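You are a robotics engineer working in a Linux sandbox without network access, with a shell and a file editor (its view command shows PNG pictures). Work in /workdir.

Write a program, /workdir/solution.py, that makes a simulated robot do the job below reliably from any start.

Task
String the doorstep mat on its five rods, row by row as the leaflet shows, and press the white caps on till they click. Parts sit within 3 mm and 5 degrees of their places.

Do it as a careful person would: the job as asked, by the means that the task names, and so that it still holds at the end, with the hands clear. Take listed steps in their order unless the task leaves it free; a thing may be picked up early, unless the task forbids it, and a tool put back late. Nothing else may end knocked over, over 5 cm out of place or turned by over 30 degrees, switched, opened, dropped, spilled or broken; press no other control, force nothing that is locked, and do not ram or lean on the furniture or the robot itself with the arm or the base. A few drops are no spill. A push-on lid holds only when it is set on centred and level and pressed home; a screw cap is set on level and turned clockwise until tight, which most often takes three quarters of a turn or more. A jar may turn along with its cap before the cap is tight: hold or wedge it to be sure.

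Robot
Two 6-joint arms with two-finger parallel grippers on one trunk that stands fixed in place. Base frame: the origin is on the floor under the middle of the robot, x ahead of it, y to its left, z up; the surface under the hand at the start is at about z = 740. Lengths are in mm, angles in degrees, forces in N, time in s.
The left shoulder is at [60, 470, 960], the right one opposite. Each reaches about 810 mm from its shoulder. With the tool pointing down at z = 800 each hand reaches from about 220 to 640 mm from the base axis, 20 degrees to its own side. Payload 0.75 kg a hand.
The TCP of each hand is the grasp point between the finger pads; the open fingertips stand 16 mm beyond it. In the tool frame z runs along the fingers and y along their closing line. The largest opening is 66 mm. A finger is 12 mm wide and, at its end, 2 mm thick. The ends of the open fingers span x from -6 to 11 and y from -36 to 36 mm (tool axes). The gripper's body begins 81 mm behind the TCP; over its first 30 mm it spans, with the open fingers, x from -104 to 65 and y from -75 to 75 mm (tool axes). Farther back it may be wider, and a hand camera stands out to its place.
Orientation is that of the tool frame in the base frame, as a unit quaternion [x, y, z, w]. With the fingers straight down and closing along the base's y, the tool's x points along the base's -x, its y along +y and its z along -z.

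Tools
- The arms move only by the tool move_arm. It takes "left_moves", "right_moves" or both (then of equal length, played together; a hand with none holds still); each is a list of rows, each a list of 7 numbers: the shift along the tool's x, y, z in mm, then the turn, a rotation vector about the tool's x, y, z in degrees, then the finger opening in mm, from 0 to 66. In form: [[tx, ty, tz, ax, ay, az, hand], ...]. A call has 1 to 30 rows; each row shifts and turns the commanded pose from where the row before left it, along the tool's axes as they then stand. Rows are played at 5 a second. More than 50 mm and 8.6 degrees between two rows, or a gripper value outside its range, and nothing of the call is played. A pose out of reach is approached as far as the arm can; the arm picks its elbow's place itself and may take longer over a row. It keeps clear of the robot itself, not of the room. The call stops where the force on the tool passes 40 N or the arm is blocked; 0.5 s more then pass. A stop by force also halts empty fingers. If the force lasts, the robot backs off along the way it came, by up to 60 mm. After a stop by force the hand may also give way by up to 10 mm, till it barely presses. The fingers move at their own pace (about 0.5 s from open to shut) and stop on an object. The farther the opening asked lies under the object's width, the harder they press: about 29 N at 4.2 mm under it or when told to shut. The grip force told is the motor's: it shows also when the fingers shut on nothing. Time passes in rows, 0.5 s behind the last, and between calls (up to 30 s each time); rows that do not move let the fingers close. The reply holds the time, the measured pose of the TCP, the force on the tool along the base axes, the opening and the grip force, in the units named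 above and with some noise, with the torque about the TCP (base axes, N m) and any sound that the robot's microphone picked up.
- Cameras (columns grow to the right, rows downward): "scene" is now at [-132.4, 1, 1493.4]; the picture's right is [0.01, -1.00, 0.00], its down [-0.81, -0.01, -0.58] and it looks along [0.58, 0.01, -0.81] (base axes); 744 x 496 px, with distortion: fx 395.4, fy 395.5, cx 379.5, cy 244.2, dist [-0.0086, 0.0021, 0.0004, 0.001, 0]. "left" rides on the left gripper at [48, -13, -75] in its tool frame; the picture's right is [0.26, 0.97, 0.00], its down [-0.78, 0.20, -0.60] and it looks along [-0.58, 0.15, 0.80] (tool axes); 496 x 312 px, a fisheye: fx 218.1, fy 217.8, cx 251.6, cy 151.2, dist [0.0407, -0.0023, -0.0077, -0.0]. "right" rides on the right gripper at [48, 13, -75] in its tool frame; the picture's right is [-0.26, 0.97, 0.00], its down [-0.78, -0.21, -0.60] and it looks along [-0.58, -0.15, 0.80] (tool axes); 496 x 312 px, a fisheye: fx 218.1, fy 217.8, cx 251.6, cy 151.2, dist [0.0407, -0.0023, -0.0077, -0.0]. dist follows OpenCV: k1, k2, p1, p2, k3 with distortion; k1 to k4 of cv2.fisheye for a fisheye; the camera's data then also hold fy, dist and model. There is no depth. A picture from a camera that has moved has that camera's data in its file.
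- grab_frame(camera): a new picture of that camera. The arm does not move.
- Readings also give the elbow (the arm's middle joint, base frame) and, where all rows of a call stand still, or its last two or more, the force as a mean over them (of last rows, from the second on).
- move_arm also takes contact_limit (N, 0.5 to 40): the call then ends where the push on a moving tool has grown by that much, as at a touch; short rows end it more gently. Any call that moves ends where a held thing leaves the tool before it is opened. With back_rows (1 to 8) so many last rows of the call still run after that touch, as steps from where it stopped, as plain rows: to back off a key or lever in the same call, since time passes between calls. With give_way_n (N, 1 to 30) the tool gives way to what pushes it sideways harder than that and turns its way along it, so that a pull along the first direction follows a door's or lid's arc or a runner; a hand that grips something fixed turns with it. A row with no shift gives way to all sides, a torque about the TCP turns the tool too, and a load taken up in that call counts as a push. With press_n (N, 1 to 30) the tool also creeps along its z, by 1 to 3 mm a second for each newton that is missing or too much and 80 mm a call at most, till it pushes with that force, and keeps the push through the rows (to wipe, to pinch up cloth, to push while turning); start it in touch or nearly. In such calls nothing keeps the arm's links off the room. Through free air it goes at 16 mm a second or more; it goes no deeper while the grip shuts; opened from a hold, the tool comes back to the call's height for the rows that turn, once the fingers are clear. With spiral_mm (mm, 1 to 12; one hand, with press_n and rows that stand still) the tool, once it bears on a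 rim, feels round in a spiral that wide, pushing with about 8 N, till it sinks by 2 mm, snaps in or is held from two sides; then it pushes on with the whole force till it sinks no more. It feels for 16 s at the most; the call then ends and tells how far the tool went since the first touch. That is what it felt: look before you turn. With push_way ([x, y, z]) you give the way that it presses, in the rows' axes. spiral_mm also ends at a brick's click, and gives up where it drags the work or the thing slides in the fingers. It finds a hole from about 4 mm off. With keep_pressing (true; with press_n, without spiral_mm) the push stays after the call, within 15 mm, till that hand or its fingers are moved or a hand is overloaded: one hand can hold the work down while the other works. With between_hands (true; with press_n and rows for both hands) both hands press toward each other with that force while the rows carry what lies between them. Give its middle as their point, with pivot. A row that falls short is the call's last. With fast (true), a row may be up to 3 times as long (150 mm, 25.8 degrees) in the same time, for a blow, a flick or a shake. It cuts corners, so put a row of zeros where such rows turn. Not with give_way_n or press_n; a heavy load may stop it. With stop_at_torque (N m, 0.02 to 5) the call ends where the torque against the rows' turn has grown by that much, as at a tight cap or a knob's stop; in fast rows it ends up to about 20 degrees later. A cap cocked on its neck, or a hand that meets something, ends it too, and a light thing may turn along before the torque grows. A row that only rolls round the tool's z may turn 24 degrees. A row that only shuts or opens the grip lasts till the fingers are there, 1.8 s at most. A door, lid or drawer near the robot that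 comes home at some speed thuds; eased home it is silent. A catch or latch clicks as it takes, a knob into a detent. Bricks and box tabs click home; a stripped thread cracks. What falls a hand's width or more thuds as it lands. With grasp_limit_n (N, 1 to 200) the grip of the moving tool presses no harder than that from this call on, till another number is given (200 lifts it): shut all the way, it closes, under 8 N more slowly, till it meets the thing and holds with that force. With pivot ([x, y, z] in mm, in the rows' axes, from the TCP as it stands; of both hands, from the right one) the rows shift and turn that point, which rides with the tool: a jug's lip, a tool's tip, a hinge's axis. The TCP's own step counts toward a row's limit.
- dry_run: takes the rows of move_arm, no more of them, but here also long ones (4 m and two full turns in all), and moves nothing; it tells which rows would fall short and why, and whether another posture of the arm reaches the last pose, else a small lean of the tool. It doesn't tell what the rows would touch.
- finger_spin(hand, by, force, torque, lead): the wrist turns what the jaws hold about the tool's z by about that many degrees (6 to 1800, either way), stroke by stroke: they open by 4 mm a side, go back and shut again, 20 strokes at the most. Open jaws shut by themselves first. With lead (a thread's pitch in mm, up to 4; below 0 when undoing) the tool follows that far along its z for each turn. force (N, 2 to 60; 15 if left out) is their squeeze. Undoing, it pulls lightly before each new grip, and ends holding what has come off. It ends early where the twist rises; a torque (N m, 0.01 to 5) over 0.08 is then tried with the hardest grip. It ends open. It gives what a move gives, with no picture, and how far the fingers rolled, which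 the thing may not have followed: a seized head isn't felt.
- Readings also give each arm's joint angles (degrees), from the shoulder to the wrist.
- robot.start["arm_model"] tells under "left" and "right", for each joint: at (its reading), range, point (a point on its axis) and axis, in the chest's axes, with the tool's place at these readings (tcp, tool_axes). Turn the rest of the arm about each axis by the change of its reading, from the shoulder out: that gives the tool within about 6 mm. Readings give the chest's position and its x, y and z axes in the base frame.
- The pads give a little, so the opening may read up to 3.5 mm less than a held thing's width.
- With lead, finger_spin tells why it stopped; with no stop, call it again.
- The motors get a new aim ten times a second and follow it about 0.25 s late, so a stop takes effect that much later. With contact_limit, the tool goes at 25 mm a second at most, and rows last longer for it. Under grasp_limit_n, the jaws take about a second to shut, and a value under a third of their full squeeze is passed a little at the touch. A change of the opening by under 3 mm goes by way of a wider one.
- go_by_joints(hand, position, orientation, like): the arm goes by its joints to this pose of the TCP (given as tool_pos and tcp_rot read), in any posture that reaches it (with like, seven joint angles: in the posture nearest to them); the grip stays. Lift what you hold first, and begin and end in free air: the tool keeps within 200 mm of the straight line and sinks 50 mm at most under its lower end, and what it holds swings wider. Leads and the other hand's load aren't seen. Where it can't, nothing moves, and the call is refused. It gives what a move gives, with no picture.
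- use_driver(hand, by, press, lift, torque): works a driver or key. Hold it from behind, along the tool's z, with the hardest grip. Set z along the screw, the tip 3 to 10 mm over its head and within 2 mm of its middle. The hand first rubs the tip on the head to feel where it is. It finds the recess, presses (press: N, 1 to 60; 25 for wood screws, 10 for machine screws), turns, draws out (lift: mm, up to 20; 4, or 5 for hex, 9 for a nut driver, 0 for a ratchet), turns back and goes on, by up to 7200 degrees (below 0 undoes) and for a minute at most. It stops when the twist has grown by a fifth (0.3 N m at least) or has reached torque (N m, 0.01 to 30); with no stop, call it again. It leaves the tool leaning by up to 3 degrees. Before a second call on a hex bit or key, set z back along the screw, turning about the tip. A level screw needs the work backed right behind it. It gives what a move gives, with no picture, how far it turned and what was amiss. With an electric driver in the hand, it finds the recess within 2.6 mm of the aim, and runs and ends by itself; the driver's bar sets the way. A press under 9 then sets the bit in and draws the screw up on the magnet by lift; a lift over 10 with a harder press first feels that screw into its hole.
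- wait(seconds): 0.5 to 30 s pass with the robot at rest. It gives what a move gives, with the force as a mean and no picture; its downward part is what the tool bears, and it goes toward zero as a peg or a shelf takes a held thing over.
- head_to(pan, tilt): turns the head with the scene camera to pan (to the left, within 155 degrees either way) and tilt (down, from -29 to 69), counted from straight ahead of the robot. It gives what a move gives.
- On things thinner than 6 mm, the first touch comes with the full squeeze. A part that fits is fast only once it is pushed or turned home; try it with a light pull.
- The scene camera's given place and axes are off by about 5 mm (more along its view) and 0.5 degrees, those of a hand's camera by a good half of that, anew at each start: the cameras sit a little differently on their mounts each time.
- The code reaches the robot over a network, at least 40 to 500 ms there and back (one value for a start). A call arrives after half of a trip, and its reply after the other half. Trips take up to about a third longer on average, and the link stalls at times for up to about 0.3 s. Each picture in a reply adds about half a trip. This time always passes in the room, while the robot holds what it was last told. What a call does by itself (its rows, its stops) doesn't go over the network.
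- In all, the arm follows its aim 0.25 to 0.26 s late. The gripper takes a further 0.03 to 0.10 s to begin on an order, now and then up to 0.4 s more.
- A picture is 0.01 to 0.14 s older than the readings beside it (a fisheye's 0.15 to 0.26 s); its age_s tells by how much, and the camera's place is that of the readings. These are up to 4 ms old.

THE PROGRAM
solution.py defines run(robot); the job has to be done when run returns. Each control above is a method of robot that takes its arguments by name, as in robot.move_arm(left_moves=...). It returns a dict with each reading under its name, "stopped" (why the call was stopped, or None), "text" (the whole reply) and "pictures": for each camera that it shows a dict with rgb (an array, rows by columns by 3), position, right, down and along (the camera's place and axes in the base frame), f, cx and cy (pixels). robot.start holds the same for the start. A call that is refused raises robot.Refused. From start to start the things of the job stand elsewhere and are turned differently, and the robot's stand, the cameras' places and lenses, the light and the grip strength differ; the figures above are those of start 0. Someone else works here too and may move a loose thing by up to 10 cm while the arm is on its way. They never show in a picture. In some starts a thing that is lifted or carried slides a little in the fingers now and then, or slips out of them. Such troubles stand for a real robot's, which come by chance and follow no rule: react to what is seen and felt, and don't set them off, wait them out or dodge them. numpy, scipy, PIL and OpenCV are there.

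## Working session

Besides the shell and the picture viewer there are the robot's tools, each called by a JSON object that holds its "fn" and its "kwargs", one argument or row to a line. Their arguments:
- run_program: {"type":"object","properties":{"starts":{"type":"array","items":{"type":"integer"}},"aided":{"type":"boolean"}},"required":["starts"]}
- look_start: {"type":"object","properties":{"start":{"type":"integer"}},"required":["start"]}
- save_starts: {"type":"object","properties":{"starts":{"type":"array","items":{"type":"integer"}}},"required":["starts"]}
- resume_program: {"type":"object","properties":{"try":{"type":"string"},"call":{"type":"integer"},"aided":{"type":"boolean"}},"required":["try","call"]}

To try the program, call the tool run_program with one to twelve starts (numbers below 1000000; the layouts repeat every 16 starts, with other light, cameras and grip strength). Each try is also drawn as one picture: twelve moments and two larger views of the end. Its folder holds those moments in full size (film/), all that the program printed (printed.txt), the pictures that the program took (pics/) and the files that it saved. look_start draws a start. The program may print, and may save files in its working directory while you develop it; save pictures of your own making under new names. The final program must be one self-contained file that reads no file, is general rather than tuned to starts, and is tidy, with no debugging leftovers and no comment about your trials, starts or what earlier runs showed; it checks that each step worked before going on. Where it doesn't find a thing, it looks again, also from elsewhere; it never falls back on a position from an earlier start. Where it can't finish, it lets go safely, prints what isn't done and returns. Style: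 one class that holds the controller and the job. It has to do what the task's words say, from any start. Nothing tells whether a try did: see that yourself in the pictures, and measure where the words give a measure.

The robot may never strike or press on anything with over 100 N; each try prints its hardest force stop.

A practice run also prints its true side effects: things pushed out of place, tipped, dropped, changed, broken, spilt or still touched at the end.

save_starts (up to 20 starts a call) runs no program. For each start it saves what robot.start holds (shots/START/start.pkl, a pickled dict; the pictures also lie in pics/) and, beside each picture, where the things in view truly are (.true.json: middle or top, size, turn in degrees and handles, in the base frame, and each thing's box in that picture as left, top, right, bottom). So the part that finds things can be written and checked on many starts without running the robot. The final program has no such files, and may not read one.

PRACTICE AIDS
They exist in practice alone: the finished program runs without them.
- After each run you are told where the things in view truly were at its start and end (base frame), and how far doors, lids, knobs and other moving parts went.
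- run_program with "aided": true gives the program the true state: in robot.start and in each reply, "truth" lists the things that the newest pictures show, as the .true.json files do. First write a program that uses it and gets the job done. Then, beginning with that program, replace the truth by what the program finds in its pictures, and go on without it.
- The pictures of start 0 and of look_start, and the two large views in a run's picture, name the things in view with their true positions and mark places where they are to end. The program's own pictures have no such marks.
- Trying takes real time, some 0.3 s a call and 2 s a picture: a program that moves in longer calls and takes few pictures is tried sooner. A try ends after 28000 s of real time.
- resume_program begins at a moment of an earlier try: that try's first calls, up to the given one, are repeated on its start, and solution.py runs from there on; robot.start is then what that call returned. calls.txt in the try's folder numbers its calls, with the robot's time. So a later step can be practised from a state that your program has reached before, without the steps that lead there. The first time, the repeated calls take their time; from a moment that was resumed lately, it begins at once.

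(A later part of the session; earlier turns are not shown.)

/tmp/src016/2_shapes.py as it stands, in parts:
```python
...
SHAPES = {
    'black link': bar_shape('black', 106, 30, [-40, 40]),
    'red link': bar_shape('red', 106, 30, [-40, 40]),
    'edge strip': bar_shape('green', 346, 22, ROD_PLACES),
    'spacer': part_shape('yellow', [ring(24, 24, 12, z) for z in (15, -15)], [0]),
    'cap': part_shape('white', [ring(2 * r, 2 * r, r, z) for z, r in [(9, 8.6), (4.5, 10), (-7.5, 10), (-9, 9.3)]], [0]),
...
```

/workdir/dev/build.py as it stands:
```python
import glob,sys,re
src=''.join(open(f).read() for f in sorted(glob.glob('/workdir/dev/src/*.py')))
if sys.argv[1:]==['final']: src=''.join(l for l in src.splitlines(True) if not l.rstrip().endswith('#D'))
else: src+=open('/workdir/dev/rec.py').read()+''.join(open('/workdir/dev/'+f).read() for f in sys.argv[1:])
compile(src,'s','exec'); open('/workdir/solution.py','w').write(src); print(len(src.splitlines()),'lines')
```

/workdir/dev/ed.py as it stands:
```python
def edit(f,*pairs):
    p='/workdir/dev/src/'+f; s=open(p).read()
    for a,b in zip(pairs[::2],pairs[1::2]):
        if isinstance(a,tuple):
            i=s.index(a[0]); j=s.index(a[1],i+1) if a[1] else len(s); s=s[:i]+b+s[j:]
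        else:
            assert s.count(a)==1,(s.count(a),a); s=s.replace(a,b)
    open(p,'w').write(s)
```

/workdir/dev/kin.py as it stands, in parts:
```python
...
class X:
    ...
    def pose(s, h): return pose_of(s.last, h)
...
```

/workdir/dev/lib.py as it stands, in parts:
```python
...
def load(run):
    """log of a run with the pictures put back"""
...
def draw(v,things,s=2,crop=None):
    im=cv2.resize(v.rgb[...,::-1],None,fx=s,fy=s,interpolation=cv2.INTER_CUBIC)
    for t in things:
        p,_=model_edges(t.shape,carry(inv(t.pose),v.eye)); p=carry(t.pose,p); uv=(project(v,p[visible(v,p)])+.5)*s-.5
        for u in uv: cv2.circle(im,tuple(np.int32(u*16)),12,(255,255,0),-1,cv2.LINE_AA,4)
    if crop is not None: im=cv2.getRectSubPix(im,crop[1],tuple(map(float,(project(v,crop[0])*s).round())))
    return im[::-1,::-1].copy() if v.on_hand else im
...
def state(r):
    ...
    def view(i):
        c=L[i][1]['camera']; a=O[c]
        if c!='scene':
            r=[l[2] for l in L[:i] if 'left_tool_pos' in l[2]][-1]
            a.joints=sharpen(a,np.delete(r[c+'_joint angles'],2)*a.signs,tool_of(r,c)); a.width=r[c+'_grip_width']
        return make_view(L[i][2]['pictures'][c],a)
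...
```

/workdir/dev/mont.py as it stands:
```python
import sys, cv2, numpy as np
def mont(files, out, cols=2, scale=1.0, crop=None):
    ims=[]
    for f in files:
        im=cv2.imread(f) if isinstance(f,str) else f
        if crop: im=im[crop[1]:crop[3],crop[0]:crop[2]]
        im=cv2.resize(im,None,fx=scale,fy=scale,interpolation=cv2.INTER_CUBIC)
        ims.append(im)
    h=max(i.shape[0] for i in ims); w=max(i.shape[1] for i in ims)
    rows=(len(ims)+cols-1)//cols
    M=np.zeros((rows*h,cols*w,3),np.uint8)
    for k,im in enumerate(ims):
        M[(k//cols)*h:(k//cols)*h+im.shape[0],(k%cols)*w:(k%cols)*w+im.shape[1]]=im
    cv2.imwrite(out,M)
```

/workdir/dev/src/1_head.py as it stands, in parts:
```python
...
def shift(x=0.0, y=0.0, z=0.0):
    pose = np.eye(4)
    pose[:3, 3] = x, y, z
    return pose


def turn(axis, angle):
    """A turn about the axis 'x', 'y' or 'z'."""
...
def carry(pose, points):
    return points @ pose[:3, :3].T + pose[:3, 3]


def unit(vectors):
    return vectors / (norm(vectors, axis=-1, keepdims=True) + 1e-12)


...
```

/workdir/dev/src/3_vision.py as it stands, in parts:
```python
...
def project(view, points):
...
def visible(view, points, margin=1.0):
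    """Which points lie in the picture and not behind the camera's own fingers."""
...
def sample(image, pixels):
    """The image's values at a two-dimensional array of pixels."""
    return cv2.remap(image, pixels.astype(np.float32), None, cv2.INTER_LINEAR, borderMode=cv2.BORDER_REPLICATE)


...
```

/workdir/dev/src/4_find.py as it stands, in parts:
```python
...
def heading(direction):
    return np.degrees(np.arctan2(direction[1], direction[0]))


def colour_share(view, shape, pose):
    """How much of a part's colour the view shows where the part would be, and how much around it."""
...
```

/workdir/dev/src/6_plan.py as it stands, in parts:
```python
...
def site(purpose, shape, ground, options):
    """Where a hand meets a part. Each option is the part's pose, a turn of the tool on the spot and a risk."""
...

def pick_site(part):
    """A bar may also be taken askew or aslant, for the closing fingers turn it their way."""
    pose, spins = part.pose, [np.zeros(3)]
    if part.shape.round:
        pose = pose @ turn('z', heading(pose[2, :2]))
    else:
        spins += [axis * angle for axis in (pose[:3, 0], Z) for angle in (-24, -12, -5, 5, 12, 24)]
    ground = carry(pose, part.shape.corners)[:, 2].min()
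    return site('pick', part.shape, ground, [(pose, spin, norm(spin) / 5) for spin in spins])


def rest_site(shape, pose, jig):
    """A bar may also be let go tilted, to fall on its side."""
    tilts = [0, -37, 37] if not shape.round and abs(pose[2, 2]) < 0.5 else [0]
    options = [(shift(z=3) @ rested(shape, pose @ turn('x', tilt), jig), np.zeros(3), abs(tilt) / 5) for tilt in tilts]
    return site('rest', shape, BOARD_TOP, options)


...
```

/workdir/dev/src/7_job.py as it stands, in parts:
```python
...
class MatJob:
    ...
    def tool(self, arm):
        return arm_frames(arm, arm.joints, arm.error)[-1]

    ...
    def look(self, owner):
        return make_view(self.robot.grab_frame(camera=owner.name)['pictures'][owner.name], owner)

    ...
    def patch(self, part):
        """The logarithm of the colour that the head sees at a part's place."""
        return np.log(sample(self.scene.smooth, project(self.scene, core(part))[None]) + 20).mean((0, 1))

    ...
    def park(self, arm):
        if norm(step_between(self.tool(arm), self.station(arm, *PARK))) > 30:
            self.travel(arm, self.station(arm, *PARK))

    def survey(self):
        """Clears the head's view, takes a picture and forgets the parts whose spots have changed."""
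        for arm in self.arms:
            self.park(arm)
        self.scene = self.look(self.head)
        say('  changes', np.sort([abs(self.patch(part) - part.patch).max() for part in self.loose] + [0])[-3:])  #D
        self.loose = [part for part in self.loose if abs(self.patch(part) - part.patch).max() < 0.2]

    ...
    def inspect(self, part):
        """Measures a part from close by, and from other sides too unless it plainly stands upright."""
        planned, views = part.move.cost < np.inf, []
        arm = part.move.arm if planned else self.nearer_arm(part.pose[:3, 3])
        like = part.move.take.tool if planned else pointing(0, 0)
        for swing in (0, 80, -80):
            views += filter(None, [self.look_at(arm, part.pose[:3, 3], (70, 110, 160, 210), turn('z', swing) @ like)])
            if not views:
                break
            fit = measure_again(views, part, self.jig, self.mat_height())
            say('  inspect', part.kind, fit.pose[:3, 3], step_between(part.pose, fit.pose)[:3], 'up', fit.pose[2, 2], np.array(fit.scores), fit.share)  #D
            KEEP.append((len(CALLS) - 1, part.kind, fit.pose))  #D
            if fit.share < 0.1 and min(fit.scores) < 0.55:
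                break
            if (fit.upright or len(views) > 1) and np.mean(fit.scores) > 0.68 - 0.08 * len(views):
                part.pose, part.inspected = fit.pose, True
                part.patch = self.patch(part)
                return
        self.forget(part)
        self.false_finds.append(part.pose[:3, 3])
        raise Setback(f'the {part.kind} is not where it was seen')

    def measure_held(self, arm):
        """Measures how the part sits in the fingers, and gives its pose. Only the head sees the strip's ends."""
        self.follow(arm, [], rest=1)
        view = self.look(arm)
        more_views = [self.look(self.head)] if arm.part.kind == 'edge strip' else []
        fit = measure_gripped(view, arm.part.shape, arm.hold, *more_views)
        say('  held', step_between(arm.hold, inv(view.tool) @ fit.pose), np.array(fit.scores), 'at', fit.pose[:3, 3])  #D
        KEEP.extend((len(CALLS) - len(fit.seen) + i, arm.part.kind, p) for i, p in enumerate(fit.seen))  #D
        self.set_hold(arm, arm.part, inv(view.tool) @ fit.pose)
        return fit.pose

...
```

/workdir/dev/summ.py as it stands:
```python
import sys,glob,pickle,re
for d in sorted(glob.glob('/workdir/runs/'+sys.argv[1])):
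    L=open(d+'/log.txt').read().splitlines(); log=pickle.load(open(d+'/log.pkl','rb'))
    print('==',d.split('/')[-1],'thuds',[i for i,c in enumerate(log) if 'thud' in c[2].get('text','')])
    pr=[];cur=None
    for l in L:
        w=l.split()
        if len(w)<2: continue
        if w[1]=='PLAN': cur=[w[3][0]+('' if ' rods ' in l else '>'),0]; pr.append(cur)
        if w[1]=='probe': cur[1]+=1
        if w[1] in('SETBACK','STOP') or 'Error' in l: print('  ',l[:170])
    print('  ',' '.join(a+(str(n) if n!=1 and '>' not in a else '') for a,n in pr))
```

```bash
cd /workdir/dev; export OMP_NUM_THREADS=1; awk '$1>=92 && $1<=116' ../runs/017_start48/log.txt | cut -c1-140; cat > t.py <<'E'
from lib import *
S=state('017_start48'); ims=[]
for c in (96,104,105):
    if S.L[c][0]!='grab_frame': print(c,S.L[c][0]); continue
    v=S.view(c); th=[Record(shape=SHAPES[k],pose=p) for i,k,p in S.keep if i==c]
    ims.append(draw(v,th,1) if v.on_hand else draw(v,th,2,(th[0].pose[:3,3],(496,312))))
    if v.on_hand: print(v.tool[:3])
    print([(t['centre'],t['yaw'],t['tilt']) for t in S.L[c][2]['truth'] if 'strip' in t['name']])
mont(ims,'/workdir/view/m0.png',cols=3)
S=state('016_start48')
for c in (672,677): print(S.view(c).tool[:3],[(t['centre'],t['yaw'],t['tilt']) for t in S.L[c][2]['truth'] if 'strip' in t['name']])
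E
python t.py
```

```text
92     glide [-2.4 -0.7 -0.8] miss [1.0 -1.0 -1.9 -0.2 0.4 -0.5] F [2.1 0.6 0.8] w 46.90 q3 82.97
93     glide [-1.0 1.0 -12.1] miss [-2.2 -0.5 -0.3 -0.3 0.1 0.1] F [-5.8 -4.4 4.1] w 46.90 q3 83.01
94     glide [2.2 0.5 0.3] miss [-1.0 0.4 -0.1 -0.1 -0.1 0.2] F [-6.8 -4.3 3.6] w 46.90 q3 82.70
95     glide [1.0 -0.4 0.1] miss [0.4 1.0 -0.6 0.4 0.0 -0.2] F [-6.8 -3.5 2.6] w 46.90 q3 82.51
96     glide [-0.4 -1.0 0.6] miss [-0.1 0.1 -1.5 0.0 0.1 0.1] F [2.1 1.5 1.4] w 46.90 q3 82.48
98   near [-0.08 0.02 0.32 0.08 0.05 0.03] [0.76 0.76]
100   gripped 24.80 23.20
101     glide [0.0 0.0 149.1] miss [2.3 -3.4 -5.6 -0.2 1.0 -0.9] F [0.7 0.5 -7.0] w 23.80 q3 81.01
102     glide [0.0 0.0 68.4] miss [-0.7 -1.3 -2.3 0.1 0.0 0.1] F [-0.1 1.0 -7.4] w 23.80 q3 76.11
105   held [9.7 0.4 2.7 -0.1 31.6 0.1] [0.43 0.30] at [489.3 -9.9 961.2]
105 SETBACK the edge strip sits badly in the fingers
106     travel [450.7 -72.4 897.4] miss [2.1 2.4 9.5 0.6 -1.2 -0.0] w 23.80
107     glide [-2.1 -2.4 -8.0] miss [1.7 -0.1 2.3 0.3 0.0 -0.3] F [1.5 0.6 1.3] w 23.80 q3 91.44
108     glide [-1.7 0.1 -30.0] miss [-0.57 -0.23 0.58 -0.12 0.27 0.25] F [1.4 -0.6 2.4] w 23.80 q3 92.28
109     glide [0.6 0.2 -30.0] miss [-0.45 0.74 -0.78 -0.00 0.13 -0.02] F [0.6 -0.6 2.1] w 23.80 q3 92.83
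110     glide [0.5 -0.7 -30.0] miss [-0.8 -0.7 -1.9 -0.3 0.2 0.0] F [-5.3 -3.8 1.1] w 23.80 q3 92.75
111     glide [0.8 0.7 -16.5] miss [-0.65 -0.05 0.62 0.22 0.09 0.05] F [-5.2 -5.1 2.5] w 23.80 q3 92.52
112     glide [0.7 0.0 -7.6] miss [-0.31 -0.14 0.19 0.18 0.13 -0.04] F [-5.3 -4.4 3.8] w 23.80 q3 92.26
113     glide [0.3 0.1 -3.7] miss [-0.23 0.02 -0.54 0.06 0.14 0.01] F [-4.9 -3.9 2.5] w 23.80 q3 92.00
115     glide [0.0 0.0 10.5] miss [1.2 1.6 0.3 0.1 -0.3 -0.1] F [5.7 3.6 -5.2] w 35.60 q3 91.89
116     travel [250.0 -520.0 1050.0] miss [-3.0 1.0 1.3 0.6 -0.6 -0.3] w 35.60
96 move_arm
[[ -0.15  -0.97   0.17 486.04]
 [ -0.64   0.23   0.74 -26.11]
 [ -0.76   0.01  -0.65 985.1 ]]
[([500.0, 54.0, 922.0], 77.0, 31)]
[([501.0, 54.0, 922.0], 77.0, 30)]
[[ -0.35  -0.9    0.25 484.52]
 [ -0.74   0.43   0.52  17.91]
 [ -0.57  -0.    -0.82 777.7 ]] [([481.0, 13.0, 760.0], 88.0, 0)]
[[ -0.35  -0.91   0.23 483.03]
 [ -0.75   0.42   0.51  17.64]
 [ -0.56   0.    -0.83 990.55]] [([478.0, 14.0, 971.0], 66.0, 22)]
```

View /workdir/view/m0.png

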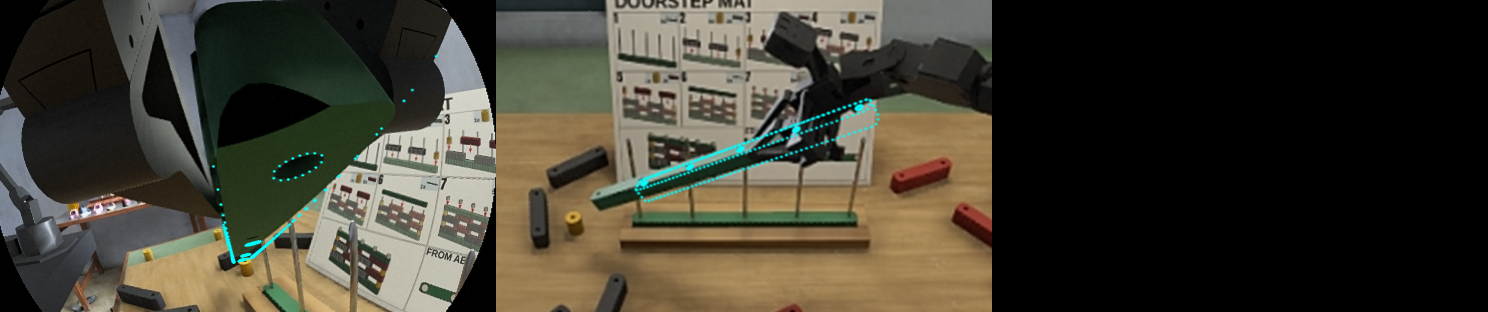

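```bash
cd /workdir/dev; export OMP_NUM_THREADS=1; grep -E "strip|near|jig" ../runs/017_start48/log.txt | head -8| cut -c1-140;  grep -E "found edge|jig" ../runs/016_start48/log.txt | head -3; cat > t.py <<'E'
from lib import *
S=state('017_start48'); ims=[]
for c in (81,98):
    v=S.view(c); th=[Record(shape=SHAPES[k],pose=p) for i,k,p in S.keep if i==c]
    ims.append(draw(v,th,1))
    print([(t['centre'],t['yaw'],t['tilt']) for t in S.L[c][2]['truth'] if 'strip' in t['name']])
v=S.view(79); ims.append(draw(v,th,2,(th[0].pose[:3,3],(496,312))))
mont(ims,'/workdir/view/m0.png',cols=3)
E
python t.py
```

```text
4   found edge strip [487.2 18.5 760.0] 0.74 scene
78 jig [560.3 -11.6 778.7] parts 18
79   sits edge strip scene [0.19 -0.02 0.90] 0.31 0.02
81   inspect edge strip [485.8 0.1 760.4] [0.7 -17.8 0.3] up 1.00 [0.78] 1.00
81 PLAN 5 edge strip [485.8 0.1 760.4] right 13.88 rods [-20.0 0.0 16.5] lean 49 49 depth 35 t 141
90   near [-0.23 -0.62 0.42 0.02 0.05 0.03] [0.78]
98   near [-0.08 0.02 0.32 0.08 0.05 0.03] [0.76 0.76]
105 SETBACK the edge strip sits badly in the fingers
4   found edge strip [487.0 18.5 760.0] 0.70 scene
78 jig [560.3 -11.8 778.6] parts 18
689   found edge strip [412.5 -8.5 760.0] 0.70 scene
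[([485.0, 75.0, 760.0], 88.0, 0)]
[([485.0, 75.0, 760.0], 88.0, 0)]
```

View /workdir/view/m0.png

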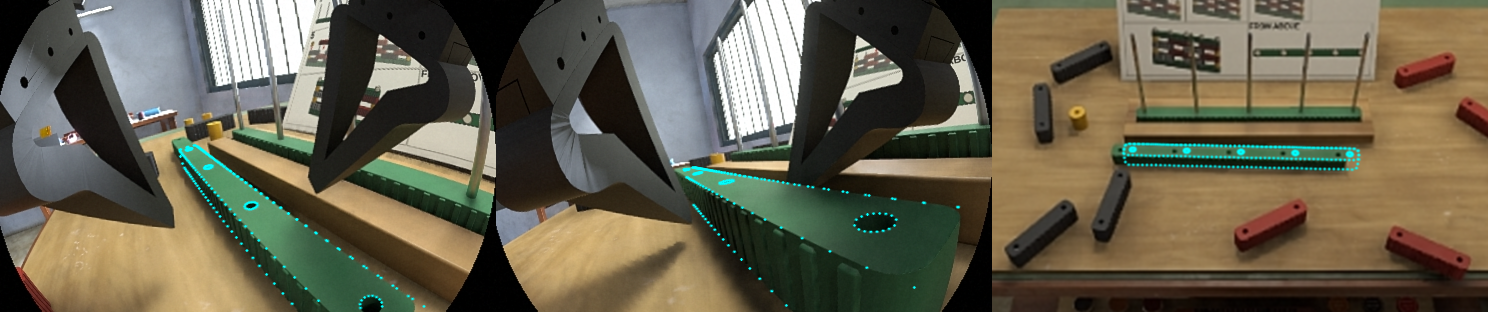

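```bash
cd /workdir/dev; export OMP_NUM_THREADS=1; python - <<'E'
from ed import edit
edit('6_plan.py',("def pick_site","def rest_site"),'''def pick_site(part):
    """A bar may also be taken aslant or askew, for the closing fingers turn it their way."""
    pose = part.pose @ turn('z', heading(part.pose[2, :2]) if part.shape.round else 0)
    options = [(pose, np.zeros(3), 0)]
    if not part.shape.round:
        options += [(pose, axis * angle, risk * abs(angle)) for angle in (-24, -17, -12, -5, 5, 12, 17, 24)
                    for axis, risk in ((pose[:3, 0], 0.2), (Z, part.shape.length / 500))]
    return site('pick', part.shape, carry(pose, part.shape.corners)[:, 2].min(), options)


''')
edit('7_job.py',"""                part.pose, part.inspected = fit.pose, True
                part.patch = self.patch(part)
""","""                moved = norm(fit.pose[:2, 3] - part.pose[:2, 3]) > 4
                part.pose, part.inspected = fit.pose, True
                if moved and part.kind == 'edge strip':
                    self.check_ends(part)
                part.patch = self.patch(part)
""","    def measure_held(self, arm):",'''    def check_ends(self, strip):
        """From close by the strip looks the same one hole farther on; the head sees which is right."""
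        self.overlook()
        strip.pose = max((strip.pose @ shift(slide) for slide in (0, -80, 80)),
                         key=lambda pose: np.subtract(*colour_share(self.scene, strip.shape, pose)))

    def measure_held(self, arm):''',
'''    def survey(self):
        """Clears the head's view, takes a picture and forgets the parts whose spots have changed."""
        for arm in self.arms:
            self.park(arm)
        self.scene = self.look(self.head)
''','''    def overlook(self):
        """Clears the head's view and takes a picture."""
        for arm in self.arms:
            self.park(arm)
        self.scene = self.look(self.head)

    def survey(self):
        """Forgets the parts whose spots have changed in the head's view."""
        self.overlook()
''')
E
python tplan.py 0 | tr ' ' '\n' | grep -A7 "^e:" | tr '\n' ' '; python build.py
```

```text
e:L19(l26/20 s-0 q64 @406,-16)R4(l50/50 s10 q39 f0) c:R8(l0/0 1600 lines
```

{"fn": "run_program", "kwargs": {
  "starts": [64,66,70,72,76,77,78],
  "aided": true
}}

```text
start 64: the program ran to its end; ended at 1462 s after 958 calls; force stops 0; side effects: none; picture: runs/018_start64/film.png
truly, at the start (base frame, mm): black mat link middle [392.0, 174.0, 764.0], turned -12.0 degrees; black mat link middle [345.0, 262.0, 764.0], turned -40.0 degrees; round spacer middle [358.0, 472.0, 755.0], turned -46.0 degrees; red mat link middle [313.0, -248.0, 764.0], turned -118.0 degrees; red mat link middle [665.0, -311.0, 764.0], turned -67.0 degrees; round spacer middle [556.0, 247.0, 764.0], turned -109.0 degrees; black mat link middle [569.0, 305.0, 764.0], turned 13.0 degrees; black mat link middle [687.0, 262.0, 764.0], turned -53.0 degrees; round spacer middle [562.0, 466.0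, 755.0], turned 136.0 degrees; red mat link middle [357.0, -45.0, 764.0], turned 119.0 degrees; red mat link middle [543.0, -387.0, 764.0], turned 42.0 degrees; round spacer middle [598.0, 413.0, 764.0], turned -80.0 degrees; long edge strip middle [481.0, 13.0, 760.0], turned 88.0 degrees; rod cap middle [336.0, -469.0, 758.0], turned -17.0 degrees; rod cap middle [441.0, -391.0, 758.0], turned 74.0 degrees; rod cap middle [443.0, -508.0, 749.0], turned 115.0 degrees
truly, at the end (base frame, mm): black mat link middle [556.0, -57.0, 794.0], turned -90.0 degrees; black mat link middle [556.0, -57.0, 854.0], turned 90.0 degrees; round spacer middle [556.0, 143.0, 884.0], turned -11.0 degrees; red mat link middle [556.0, -137.0, 884.0], turned 90.0 degrees; red mat link middle [556.0, 23.0, 824.0], turned 91.0 degrees; round spacer middle [556.0, -178.0, 794.0], turned -98.0 degrees; black mat link middle [556.0, 104.0, 854.0], turned -90.0 degrees; black mat link middle [556.0, 104.0, 794.0], turned -90.0 degrees; round spacer middle [556.0, -177.0, 854.0], turned 126.0 degrees; red mat link middle [556.0, 23.0, 884.0], turned 90.0 degrees; red mat link middle [555.0, -137.0, 824.0], turned 90.0 degrees; round spacer middle [556.0, 143.0, 824.0], turned -95.0 degrees; long edge strip middle [556.0, -17.0, 910.0], turned 90.0 degrees; rod cap middle [556.0, -177.0, 931.0], turned 171.0 degrees; rod cap middle [556.0, 143.0, 931.0], turned -94.0 degrees; rod cap middle [556.0, -97.0, 931.0], turned -118.0 degrees
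filled 18 setbacks 0 cpu 122

start 66: the program ran to its end; ended at 1365 s after 949 calls; force stops 0; side effects: none; picture: runs/018_start66/film.png
truly, at the start (base frame, mm): black mat link middle [427.0, 289.0, 764.0], turned -95.0 degrees; black mat link middle [678.0, 363.0, 764.0], turned 77.0 degrees; round spacer middle [480.0, 484.0, 755.0], turned -62.0 degrees; red mat link middle [398.0, -292.0, 764.0], turned -117.0 degrees; red mat link middle [648.0, -282.0, 764.0], turned 180.0 degrees; round spacer middle [562.0, 329.0, 764.0], turned -127.0 degrees; black mat link middle [494.0, 431.0, 764.0], turned -7.0 degrees; black mat link middle [563.0, 233.0, 764.0], turned -105.0 degrees; round spacer middle [326.0, 158.0, 764.0], turned -92.0 degrees; red mat link middle [300.0, -436.0, 764.0], turned -77.0 degrees; red mat link middle [305.0, -161.0, 764.0], turned 90.0 degrees; round spacer middle [364.0, 357.0, 764.0], turned 87.0 degrees; long edge strip middle [396.0, -17.0, 760.0], turned -90.0 degrees; rod cap middle [311.0, -293.0, 758.0], turned -148.0 degrees; rod cap middle [392.0, -436.0, 758.0], turned -80.0 degrees; rod cap middle [475.0, -453.0, 758.0], turned -89.0 degrees
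truly, at the end (base frame, mm): black mat link middle [557.0, -57.0, 794.0], turned -90.0 degrees; black mat link middle [556.0, 103.0, 854.0], turned -90.0 degrees; round spacer middle [556.0, 143.0, 884.0], turned -56.0 degrees; red mat link middle [557.0, -137.0, 824.0], turned -90.0 degrees; red mat link middle [556.0, 23.0, 824.0], turned -90.0 degrees; round spacer middle [556.0, -176.0, 794.0], turned -88.0 degrees; black mat link middle [556.0, -56.0, 854.0], turned 90.0 degrees; black mat link middle [557.0, 104.0, 794.0], turned -90.0 degrees; round spacer middle [556.0, 143.0, 824.0], turned 57.0 degrees; red mat link middle [556.0, -136.0, 884.0], turned 90.0 degrees; red mat link middle [556.0, 24.0, 884.0], turned 90.0 degrees; round spacer middle [556.0, -177.0, 854.0], turned -160.0 degrees; long edge strip middle [556.0, -16.0, 910.0], turned -90.0 degrees; rod cap middle [556.0, -97.0, 931.0], turned -100.0 degrees; rod cap middle [556.0, -177.0, 931.0], turned 44.0 degrees; rod cap middle [556.0, -17.0, 931.0], turned 26.0 degrees
filled 18 setbacks 2 cpu 96

start 70: the program ran to its end; ended at 1426 s after 962 calls; force stops 0; side effects: none; picture: runs/018_start70/film.png
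truly, at the start (base frame, mm): black mat link middle [322.0, 435.0, 764.0], turned -122.0 degrees; black mat link middle [432.0, 623.0, 764.0], turned -7.0 degrees; round spacer middle [577.0, 580.0, 764.0], turned -129.0 degrees; red mat link middle [377.0, -275.0, 764.0], turned -16.0 degrees; red mat link middle [304.0, -103.0, 764.0], turned 84.0 degrees; round spacer middle [472.0, 258.0, 764.0], turned 63.0 degrees; black mat link middle [334.0, 195.0, 764.0], turned 115.0 degrees; black mat link middle [605.0, 479.0, 764.0], turned -78.0 degrees; round spacer middle [469.0, 378.0, 764.0], turned -111.0 degrees; red mat link middle [442.0, -102.0, 764.0], turned 18.0 degrees; red mat link middle [567.0, -191.0, 764.0], turned 98.0 degrees; round spacer middle [440.0, 443.0, 764.0], turned 18.0 degrees; long edge strip middle [396.0, 183.0, 760.0], turned -90.0 degrees; rod cap middle [285.0, -242.0, 750.0], turned -88.0 degrees; rod cap middle [372.0, -156.0, 758.0], turned 5.0 degrees; rod cap middle [416.0, -199.0, 758.0], turned 143.0 degrees
truly, at the end (base frame, mm): black mat link middle [555.0, 303.0, 854.0], turned 90.0 degrees; black mat link middle [555.0, 144.0, 854.0], turned 90.0 degrees; round spacer middle [555.0, 343.0, 884.0], turned -128.0 degrees; red mat link middle [555.0, 63.0, 884.0], turned -90.0 degrees; red mat link middle [556.0, 224.0, 884.0], turned 90.0 degrees; round spacer middle [557.0, 24.0, 794.0], turned 51.0 degrees; black mat link middle [556.0, 143.0, 794.0], turned 90.0 degrees; black mat link middle [556.0, 304.0, 794.0], turned -90.0 degrees; round spacer middle [555.0, 344.0, 824.0], turned 141.0 degrees; red mat link middle [555.0, 223.0, 824.0], turned -90.0 degrees; red mat link middle [556.0, 63.0, 824.0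], turned 90.0 degrees; round spacer middle [556.0, 24.0, 854.0], turned -44.0 degrees; long edge strip middle [555.0, 183.0, 910.0], turned 90.0 degrees; rod cap middle [556.0, 23.0, 931.0], turned -134.0 degrees; rod cap middle [556.0, 343.0, 931.0], turned -1.0 degrees; rod cap middle [556.0, 263.0, 931.0], turned -56.0 degrees
filled 18 setbacks 2 cpu 108

start 72: the program ran to its end; ended at 1346 s after 936 calls; force stops 0; side effects: none; picture: runs/018_start72/film.png
truly, at the start (base frame, mm): black mat link middle [389.0, 444.0, 764.0], turned -31.0 degrees; black mat link middle [329.0, 217.0, 764.0], turned 59.0 degrees; round spacer middle [348.0, 65.0, 764.0], turned -89.0 degrees; red mat link middle [601.0, -500.0, 761.0], turned -30.0 degrees; red mat link middle [458.0, -127.0, 764.0], turned -58.0 degrees; round spacer middle [486.0, 174.0, 764.0], turned -105.0 degrees; black mat link middle [645.0, 310.0, 764.0], turned 74.0 degrees; black mat link middle [396.0, 89.0, 764.0], turned -95.0 degrees; round spacer middle [416.0, 368.0, 764.0], turned 17.0 degrees; red mat link middle [506.0, -302.0, 764.0], turned -90.0 degrees; red mat link middle [630.0, -372.0, 764.0], turned -178.0 degrees; round spacer middle [321.0, 314.0, 764.0], turned -104.0 degrees; long edge strip middle [344.0, -196.0, 760.0], turned 101.0 degrees; rod cap middle [394.0, -452.0, 758.0], turned 48.0 degrees; rod cap middle [416.0, -407.0, 758.0], turned -90.0 degrees; rod cap middle [438.0, -463.0, 758.0], turned -77.0 degrees
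truly, at the end (base frame, mm): black mat link middle [556.0, -56.0, 854.0], turned -90.0 degrees; black mat link middle [556.0, 104.0, 854.0], turned 90.0 degrees; round spacer middle [556.0, 144.0, 824.0], turned -141.0 degrees; red mat link middle [556.0, -137.0, 884.0], turned 90.0 degrees; red mat link middle [556.0, 23.0, 824.0], turned -90.0 degrees; round spacer middle [556.0, -176.0, 794.0], turned 143.0 degrees; black mat link middle [557.0, 104.0, 794.0], turned -90.0 degrees; black mat link middle [557.0, -56.0, 794.0], turned -90.0 degrees; round spacer middle [556.0, -176.0, 854.0], turned 58.0 degrees; red mat link middle [556.0, -137.0, 824.0], turned -90.0 degrees; red mat link middle [557.0, 24.0, 884.0], turned -90.0 degrees; round spacer middle [556.0, 143.0, 884.0], turned 94.0 degrees; long edge strip middle [556.0, -16.0, 910.0], turned 90.0 degrees; rod cap middle [556.0, -176.0, 931.0], turned -158.0 degrees; rod cap middle [556.0, 64.0, 931.0], turned -103.0 degrees; rod cap middle [556.0, -96.0, 931.0], turned -167.0 degrees
filled 18 setbacks 0 cpu 103

start 76: the program ran to its end; ended at 1795 s after 944 calls; force stops 0; side effects: none; picture: runs/018_start76/film.png
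truly, at the start (base frame, mm): black mat link middle [389.0, 465.0, 764.0], turned 177.0 degrees; black mat link middle [539.0, 394.0, 764.0], turned -13.0 degrees; round spacer middle [429.0, 235.0, 764.0], turned -18.0 degrees; red mat link middle [328.0, -206.0, 764.0], turned 65.0 degrees; red mat link middle [648.0, -421.0, 764.0], turned 168.0 degrees; round spacer middle [442.0, 126.0, 764.0], turned -9.0 degrees; black mat link middle [557.0, 503.0, 763.0], turned 69.0 degrees; black mat link middle [673.0, 354.0, 764.0], turned -62.0 degrees; round spacer middle [353.0, 389.0, 764.0], turned 54.0 degrees; red mat link middle [665.0, -320.0, 764.0], turned 170.0 degrees; red mat link middle [478.0, -80.0, 764.0], turned 89.0 degrees; round spacer middle [367.0, 338.0, 764.0], turned 91.0 degrees; long edge strip middle [346.0, 82.0, 760.0], turned 94.0 degrees; rod cap middle [316.0, -302.0, 758.0], turned 169.0 degrees; rod cap middle [393.0, -233.0, 758.0], turned -71.0 degrees; rod cap middle [455.0, -353.0, 758.0], turned 110.0 degrees
truly, at the end (base frame, mm): black mat link middle [556.0, -7.0, 854.0], turned -90.0 degrees; black mat link middle [556.0, -7.0, 794.0], turned -90.0 degrees; round spacer middle [556.0, 192.0, 824.0], turned 35.0 degrees; red mat link middle [556.0, 73.0, 884.0], turned 90.0 degrees; red mat link middle [556.0, -87.0, 884.0], turned -90.0 degrees; round spacer middle [557.0, -128.0, 794.0], turned -147.0 degrees; black mat link middle [557.0, 152.0, 854.0], turned -90.0 degrees; black mat link middle [557.0, 152.0, 794.0], turned -90.0 degrees; round spacer middle [557.0, 193.0, 884.0], turned 50.0 degrees; red mat link middle [556.0, -88.0, 824.0], turned -90.0 degrees; red mat link middle [556.0, 73.0, 824.0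], turned 89.0 degrees; round spacer middle [556.0, -127.0, 854.0], turned -162.0 degrees; long edge strip middle [556.0, 34.0, 910.0], turned 90.0 degrees; rod cap middle [556.0, -127.0, 931.0], turned 89.0 degrees; rod cap middle [556.0, 33.0, 931.0], turned -116.0 degrees; rod cap middle [556.0, -47.0, 931.0], turned -174.0 degrees
filled 18 setbacks 2 cpu 116

start 77: the program ran to its end; ended at 1332 s after 862 calls; force stops 0; side effects: none; picture: runs/018_start77/film.png
truly, at the start (base frame, mm): black mat link middle [449.0, 232.0, 764.0], turned 13.0 degrees; black mat link middle [443.0, 327.0, 764.0], turned 76.0 degrees; round spacer middle [344.0, 441.0, 764.0], turned -116.0 degrees; red mat link middle [616.0, -491.0, 763.0], turned 115.0 degrees; red mat link middle [483.0, -308.0, 764.0], turned 3.0 degrees; round spacer middle [506.0, 443.0, 764.0], turned 106.0 degrees; black mat link middle [626.0, 458.0, 763.0], turned -94.0 degrees; black mat link middle [687.0, 280.0, 764.0], turned 95.0 degrees; round spacer middle [304.0, 149.0, 764.0], turned 120.0 degrees; red mat link middle [338.0, -25.0, 764.0], turned -79.0 degrees; red mat link middle [608.0, -330.0, 764.0], turned 2.0 degrees; round spacer middle [462.0, 524.0, 755.0], turned 98.0 degrees; long edge strip middle [440.0, -38.0, 760.0], turned -94.0 degrees; rod cap middle [398.0, -367.0, 758.0], turned -27.0 degrees; rod cap middle [449.0, -454.0, 758.0], turned -72.0 degrees; rod cap middle [476.0, -407.0, 758.0], turned -90.0 degrees
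truly, at the end (base frame, mm): black mat link middle [557.0, 103.0, 794.0], turned -90.0 degrees; black mat link middle [556.0, 103.0, 854.0], turned 90.0 degrees; round spacer middle [556.0, -177.0, 854.0], turned 3.0 degrees; red mat link middle [556.0, -137.0, 884.0], turned -90.0 degrees; red mat link middle [556.0, 24.0, 824.0], turned 90.0 degrees; round spacer middle [555.0, 143.0, 824.0], turned 114.0 degrees; black mat link middle [555.0, -58.0, 854.0], turned -90.0 degrees; black mat link middle [556.0, -57.0, 794.0], turned -90.0 degrees; round spacer middle [556.0, -177.0, 794.0], turned 138.0 degrees; red mat link middle [556.0, 22.0, 884.0], turned -90.0 degrees; red mat link middle [556.0, -137.0, 824.0], turned 90.0 degrees; round spacer middle [555.0, 143.0, 884.0], turned 90.0 degrees; long edge strip middle [556.0, -17.0, 910.0], turned -90.0 degrees; rod cap middle [556.0, -97.0, 931.0], turned 91.0 degrees; rod cap middle [556.0, -177.0, 931.0], turned 139.0 degrees; rod cap middle [556.0, -17.0, 931.0], turned -16.0 degrees
filled 18 setbacks 0 cpu 131

start 78: the program ran to its end; ended at 1366 s after 935 calls; force stops 0; side effects: none; picture: runs/018_start78/film.png
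truly, at the start (base frame, mm): black mat link middle [316.0, 282.0, 764.0], turned 105.0 degrees; black mat link middle [633.0, 230.0, 764.0], turned -166.0 degrees; round spacer middle [548.0, 419.0, 764.0], turned 56.0 degrees; red mat link middle [343.0, -289.0, 764.0], turned -89.0 degrees; red mat link middle [425.0, -331.0, 764.0], turned 88.0 degrees; round spacer middle [272.0, 110.0, 764.0], turned -76.0 degrees; black mat link middle [372.0, 434.0, 764.0], turned 120.0 degrees; black mat link middle [480.0, 289.0, 764.0], turned 11.0 degrees; round spacer middle [477.0, 445.0, 764.0], turned -161.0 degrees; red mat link middle [637.0, -361.0, 764.0], turned 149.0 degrees; red mat link middle [467.0, -275.0, 764.0], turned 87.0 degrees; round spacer middle [599.0, 352.0, 764.0], turned 145.0 degrees; long edge strip middle [329.0, -23.0, 760.0], turned 85.0 degrees; rod cap middle [302.0, -312.0, 758.0], turned 107.0 degrees; rod cap middle [387.0, -466.0, 758.0], turned -155.0 degrees; rod cap middle [457.0, -413.0, 758.0], turned -153.0 degrees
truly, at the end (base frame, mm): black mat link middle [507.0, 104.0, 854.0], turned -90.0 degrees; black mat link middle [506.0, 104.0, 794.0], turned 90.0 degrees; round spacer middle [507.0, -176.0, 854.0], turned 14.0 degrees; red mat link middle [507.0, -136.0, 884.0], turned 90.0 degrees; red mat link middle [507.0, -136.0, 824.0], turned -90.0 degrees; round spacer middle [506.0, 144.0, 824.0], turned -35.0 degrees; black mat link middle [506.0, -56.0, 854.0], turned -90.0 degrees; black mat link middle [506.0, -57.0, 794.0], turned -90.0 degrees; round spacer middle [506.0, 144.0, 884.0], turned 142.0 degrees; red mat link middle [506.0, 24.0, 884.0], turned -90.0 degrees; red mat link middle [507.0, 24.0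, 824.0], turned -90.0 degrees; round spacer middle [506.0, -176.0, 794.0], turned 143.0 degrees; long edge strip middle [506.0, -17.0, 910.0], turned 90.0 degrees; rod cap middle [506.0, 64.0, 931.0], turned -133.0 degrees; rod cap middle [506.0, -176.0, 931.0], turned -64.0 degrees; rod cap middle [506.0, 144.0, 931.0], turned -90.0 degrees
filled 18 setbacks 0 cpu 92
```

```bash
cd /workdir/dev; python summ.py '018*'
```

```text
== 018_start64 thuds []
   b b> b s> s s r> r r b b> b s> s s r r e> e c> c c c c c
== 018_start66 thuds []
   414 SETBACK the black link sits badly in the fingers
   874 STOP ['stopped in row 4 (right hand): the held thing left the tool; the commanded pose is now the measured one']
   874 SETBACK the right arm stopped: stopped in row 4 (right hand): the held thing left the tool; the commanded pose is now the measured one
   b b> b s> s s r> r r b b b> b s> s s r r e c> c c c c c
== 018_start70 thuds []
   400 STOP ['stopped in row 12 (left hand): the held thing left the tool; the commanded pose is now the measured one']
   400 SETBACK the black link slipped out of the fingers
   739 STOP ['stopped in row 5 (left hand): the held thing left the tool; the commanded pose is now the measured one']
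   739 SETBACK the left arm stopped: stopped in row 5 (left hand): the held thing left the tool; the commanded pose is now the measured one
   b b s s r> r r> r b0 b b s s r r> r e c c> c c> c c> c c
== 018_start72 thuds []
   b b s> s s r> r r b b> b s> s s2 r r e c> c c c c c
== 018_start76 thuds [150]
   160 SETBACK the spacer is not where it was seen
   941 STOP ['stopped in row 4 (right hand): the held thing left the tool; the commanded pose is now the measured one']
   941 SETBACK the right arm stopped: stopped in row 4 (right hand): the held thing left the tool; the commanded pose is now the measured one
   b b s> s s r r b b> b s> s s r> r r e2 c> c c> c c c c
== 018_start77 thuds []
   b b> b s s r r b b> b s> s s r r e c> c c c c c
== 018_start78 thuds []
   b b s> s s r> r r b2 b s> s s4 r r e c> c c c c c
```

```bash
cd /workdir/runs; awk '$1>=868 && $1<=879' 018_start66/log.txt | cut -c1-140; echo; awk '$1>=937' 018_start76/log.txt | cut -c1-140; echo; awk '$1>=735 && $1<=748' 018_start70/log.txt | cut -c1-140; echo;  grep PLAN 018_start76/log.txt | head -2; awk '$1>=385 && $1<=430' 018_start66/log.txt | grep -E "PLAN|held|probe|SETB|gripped|inspect"| cut -c1-140; awk '/PLAN 4 spacer/{p=1} /PLAN 4 red/{p=0} p' 018_start78/log.txt | grep -E "PLAN|held|probe|SETB|gripped" | cut -c1-140
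```

```text
868     glide [0.0 0.0 -4.0] miss [0.7 0.1 3.7 0.3 -0.4 -0.1] F [1.3 0.3 8.1] w 18.70 q3 66.74
868    depth 9.29 False
869     glide [0.0 0.0 -4.0] miss [1.2 0.2 3.9 0.3 -0.5 -0.1] F [0.7 0.6 9.4] w 18.70 q3 66.94
869    depth 9.34 False
870     glide [0.0 0.0 -4.0] miss [0.5 -0.1 3.9 0.2 -0.1 -0.2] F [0.6 -1.1 10.4] w 18.70 q3 67.14
870    depth 9.47 False
871     glide [0.0 0.0 -4.0] miss [0.7 -0.8 3.1 0.3 -0.0 -0.3] F [2.3 -1.4 13.4] w 18.70 q3 67.49
871    depth 10.33 True
874 STOP ['stopped in row 4 (right hand): the held thing left the tool; the commanded pose is now the measured one']
874 SETBACK the right arm stopped: stopped in row 4 (right hand): the held thing left the tool; the commanded pose is now the measured one
875     glide [0.0 0.0 22.8] miss [-1.2 -1.6 -12.1 -0.3 0.3 -0.2] F [-0.6 -1.4 -4.6] w 31.00 q3 64.76
876     glide [0.0 0.0 12.2] miss [0.18 0.52 0.09 0.06 -0.00 0.13] F [-1.9 -2.2 -4.2] w 31.00 q3 63.28
877     travel [250.0 -520.0 1050.0] miss [-1.9 0.1 1.1 1.0 -1.1 -0.3] w 31.00
878   changes [0.00 0.03 0.05]
878   sits cap scene [0.02 0.05 0.06] 0.75 0.50
879   changes [0.00 0.03 0.05]
879   sits cap scene [-0.01 0.00 -0.04] 0.15 0.50

937     glide [0.0 0.0 -4.0] miss [1.2 0.6 3.8 0.4 -0.3 -0.2] F [3.3 2.2 10.3] w 18.70 q3 64.97
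937    depth 12.69 False
938     glide [0.0 0.0 -4.0] miss [1.5 -0.6 3.0 0.2 -0.4 -0.1] F [5.9 2.7 13.9] w 18.70 q3 65.35
938    depth 13.67 True
941 STOP ['stopped in row 4 (right hand): the held thing left the tool; the commanded pose is now the measured one']
941 SETBACK the right arm stopped: stopped in row 4 (right hand): the held thing left the tool; the commanded pose is now the measured one
942     glide [0.0 0.0 36.0] miss [-1.6 -1.3 -4.1 -0.2 0.1 0.1] F [0.2 -0.4 -3.5] w 31.00 q3 60.89
943     travel [250.0 -520.0 1050.0] miss [-0.7 -1.1 0.1 1.0 -1.0 -0.2] w 31.00
944   changes [0.00]
944   sits cap scene [-0.05 -0.05 -0.23] 0.71 0.50

735     glide [0.0 0.0 -4.0] miss [1.5 -0.3 3.7 -0.3 -0.4 0.2] F [1.9 1.5 11.3] w 18.50 q3 96.91
735    depth 10.89 False
736     glide [0.0 0.0 -4.0] miss [1.7 0.5 3.3 -0.3 -0.3 0.4] F [1.8 2.7 13.6] w 18.50 q3 96.97
736    depth 11.62 True
739 STOP ['stopped in row 5 (left hand): the held thing left the tool; the commanded pose is now the measured one']
739 SETBACK the left arm stopped: stopped in row 5 (left hand): the held thing left the tool; the commanded pose is now the measured one
740     glide [0.0 0.0 24.8] miss [-1.3 -0.1 -8.1 -0.1 0.9 0.1] F [0.1 -1.3 -3.9] w 30.20 q3 94.05
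741     travel [250.0 520.0 1050.0] miss [-1.3 -1.0 -0.0 -0.2 -0.7 0.2] w 30.20
742   changes [0.01 0.06 0.08]
742   sits cap scene [0.01 -0.05 -0.12] 0.77 0.50
743   changes [0.01 0.05 0.08]
743   sits cap scene [0.00 0.01 0.02] 0.16 0.50
745     travel [443.1 -194.5 823.8] miss [3.8 -2.9 -0.0 -1.0 -0.7 0.2] w 66.10
746   inspect cap [418.6 -194.7 758.0] [-0.50 -0.16 0.01] up 1.00 [0.66] 1.00
746 PLAN 6 cap [418.6 -194.7 758.0] right 7.72 rest [-2.8 0.0 15.0] lean 19 20 depth 0 t 1086
748     travel [416.0 -193.9 810.6] miss [-1.6 -0.8 0.8 -0.1 0.2 -0.2] w 44.00

81 PLAN 1 black link [665.8 358.2 764.1] left 3.01 rods [-20.0 0.0 16.2] lean 43 43 depth 150 t 163
120 PLAN 1 black link [531.4 398.8 763.4] left 20.58 rods [-40.0 0.0 15.5] lean 50 50 depth 56 t 232
385   inspect black link [681.9 363.9 763.5] [-0.58 0.14 -0.54] up 1.00 [0.84] 0.83
385 PLAN 3 black link [681.9 363.9 763.5] left 13.77 rods [-40.0 0.0 21.8] lean 33 24 depth 95 t 555
396   gripped 24.50 23.20
400   held [-0.6 0.4 -2.2 -0.2 -1.7 -0.3] [0.51] at [689.4 360.9 796.2]
405   held [-0.07 0.12 0.49 -0.22 -0.02 -0.04] [0.62] at [559.2 102.0 957.3]
405   probe (0, 0) 9.64 95.00
413   held [-0.20 0.67 0.28 -0.27 -0.03 -0.46] [0.65] at [561.3 102.2 949.2]
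414 SETBACK the black link sits badly in the fingers
423   inspect black link [333.7 -19.3 763.8] [0.57 -0.62 -0.25] up 1.00 [0.78] 0.86
423 PLAN 3 black link [333.7 -19.3 763.8] left 2.24 rods [-10.0 0.0 16.7] lean 35 34 depth 90 t 613
524 PLAN 4 spacer [473.1 447.6 766.4] left 0.06 rods [3.3 0.0 4.5] lean 0 10 depth 64 t 810
534   gripped 21.10 24.00
537   held [-0.2 -0.3 2.3 -0.1 5.0 -0.0] [0.62] at [470.6 447.9 789.3]
541   held [0.09 -0.04 0.20 -0.00 0.37 -0.00] [0.68] at [502.7 142.3 961.3]
541   probe (0, 0) 1.55 65.00
550   held [0.06 0.00 -0.01 0.02 0.16 -0.00] [0.69] at [503.4 142.7 946.5]
556   held [0.07 -0.00 -0.06 -0.00 0.08 0.00] [0.68] at [502.7 144.2 960.0]
556   probe (0, 0) 0.72 65.00
565   held [0.09 0.01 -0.06 -0.01 0.22 0.00] [0.69] at [504.5 144.7 946.7]
571   held [0.11 -0.02 -0.10 0.01 0.13 0.00] [0.68] at [502.5 143.6 958.2]
571   probe (2, 0.5) 0.73 65.00
581   held [0.09 -0.01 -0.11 -0.01 0.01 -0.00] [0.68] at [504.1 142.0 947.0]
587   held [0.06 -0.01 -0.02 0.00 0.25 0.00] [0.67] at [503.3 143.6 961.4]
587   probe (-2, -0.5) 0.76 65.00
595   held [0.03 0.00 -0.04 -0.01 -0.09 0.00] [0.67] at [502.6 146.1 936.2]
```

```bash
cd /workdir/dev; export OMP_NUM_THREADS=1; cat > t.py <<'E'
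from lib import *
ims=[]
for r in ('018_start64','018_start66','018_start72','018_start76'):
    S=state(r); u,w=np.meshgrid(np.linspace(212,-212,640),np.linspace(1,0,450))
    P=carry(S.jig,np.stack([u,-101-133*w,-30+271*w],-1)); best=np.zeros(u.shape); out=np.zeros((*u.shape,3),np.uint8)
    V=[S.view(i) for i in range(79) if S.L[i][0]=='grab_frame']
    V=[v for v in V if v.on_hand]
    q=lambda v:(visible(v,P[::20,::20])*abs(unit(v.eye-P[::20,::20])@(S.jig[:3,:3]@unit(np.array([0,271,133.]))))/norm(v.eye-P[::20,::20],axis=-1)**.7).mean()
    v=max(V,key=q); ims.append(np.clip(sample(v.rgb,project(v,P))[...,::-1]*1.3,0,255).astype(np.uint8))
mont(ims,'/workdir/view/m0.png',cols=2)
E
python t.py
```

```text
(no output)
```

View /workdir/view/m0.png

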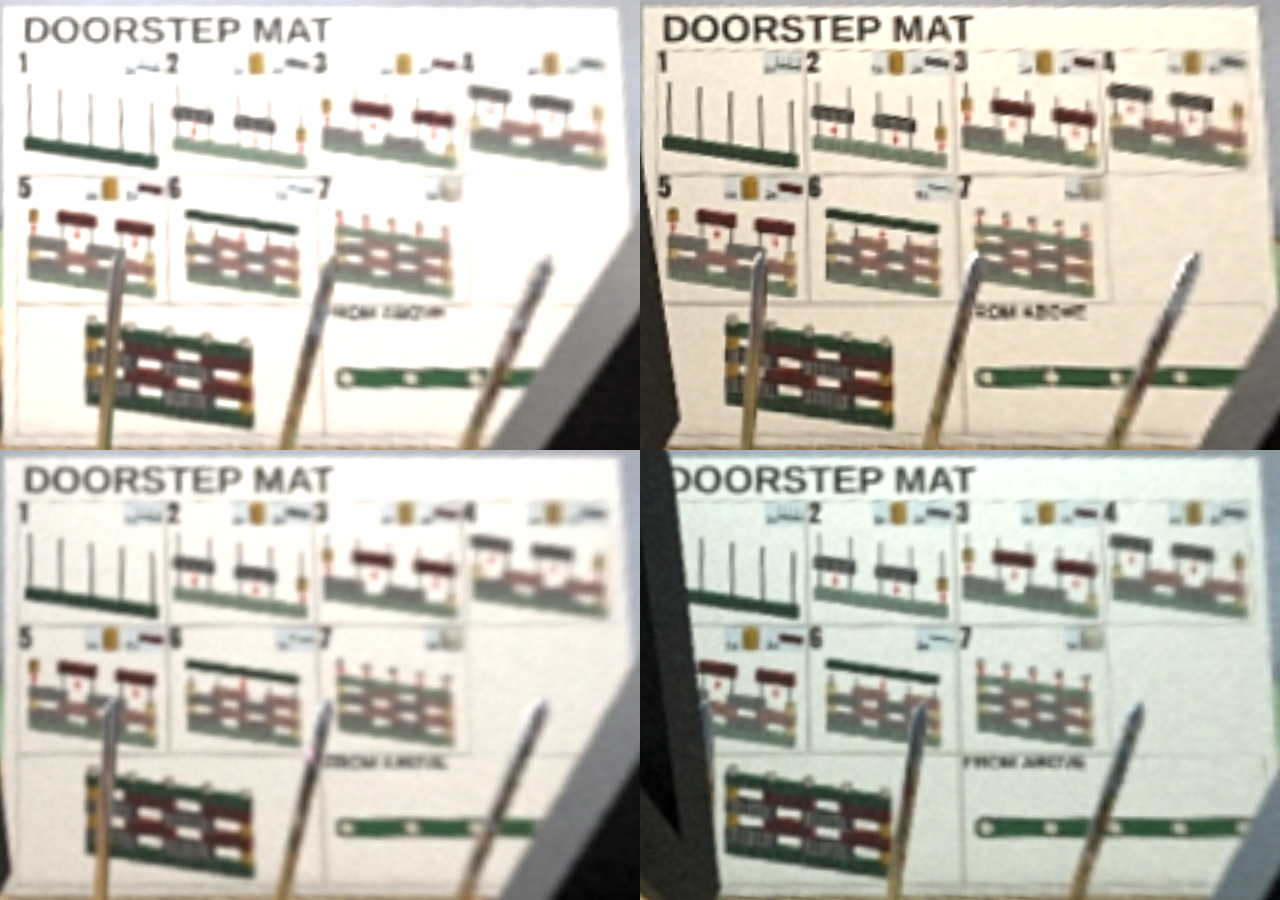

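```bash
cd /workdir/dev; export OMP_NUM_THREADS=1; cat > t.py <<'E'
from lib import *
import re
S=state('018_start64'); c=[int(l.split()[0]) for l in open('/workdir/runs/018_start64/log.txt') if 'inspect edge' in l]
g=lambda im:(255*(im/255.)**.55).astype(np.uint8)
ims=[g(draw(S.view(i),[],2))[:420,380:] for i in c[:1]]
n=max(i for i,l in enumerate(S.L) if l[0]=='grab_frame'); ims.append(g(draw(S.view(n),[],3,(S.jig[:3,3]+70*Z,(612,420)))))
mont(ims,'/workdir/view/m0.png',cols=2)
for f in sorted(glob.glob('/workdir/runs/01[1-8]*/log.txt')):
    for l in open(f):
        if 'slipped' in l:
            i=int(l.split()[0]); L=pickle.load(open(f[:-3]+'pkl','rb')); a='left' if 'left_moves' in L[i][1] else 'right'
            print(f.split('/')[-2],l.strip()[:40],L[i-1][2].get(a+'_tool_pos'),L[i][2][a+'_tool_pos'])
E
python t.py
```

```text
013_start10 124 SETBACK the black link slipped out o [485.1, 129.4, 783.6] [485.3, 130.9, 875.1]
013_start3 336 SETBACK the red link slipped out of  [438.0, -340.7, 779.6] [439.0, -341.2, 824.9]
013_start6 372 SETBACK the black link slipped out o None [373.0, 418.5, 861.2]
014_start9 99 SETBACK the black link slipped out of [471.7, 170.6, 781.4] [471.2, 171.2, 836.2]
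017_start55 94 SETBACK the edge strip slipped out of [403.1, 83.1, 775.9] [404.5, 82.7, 803.6]
018_start70 400 SETBACK the black link slipped out o None [430.2, 395.3, 903.4]
```

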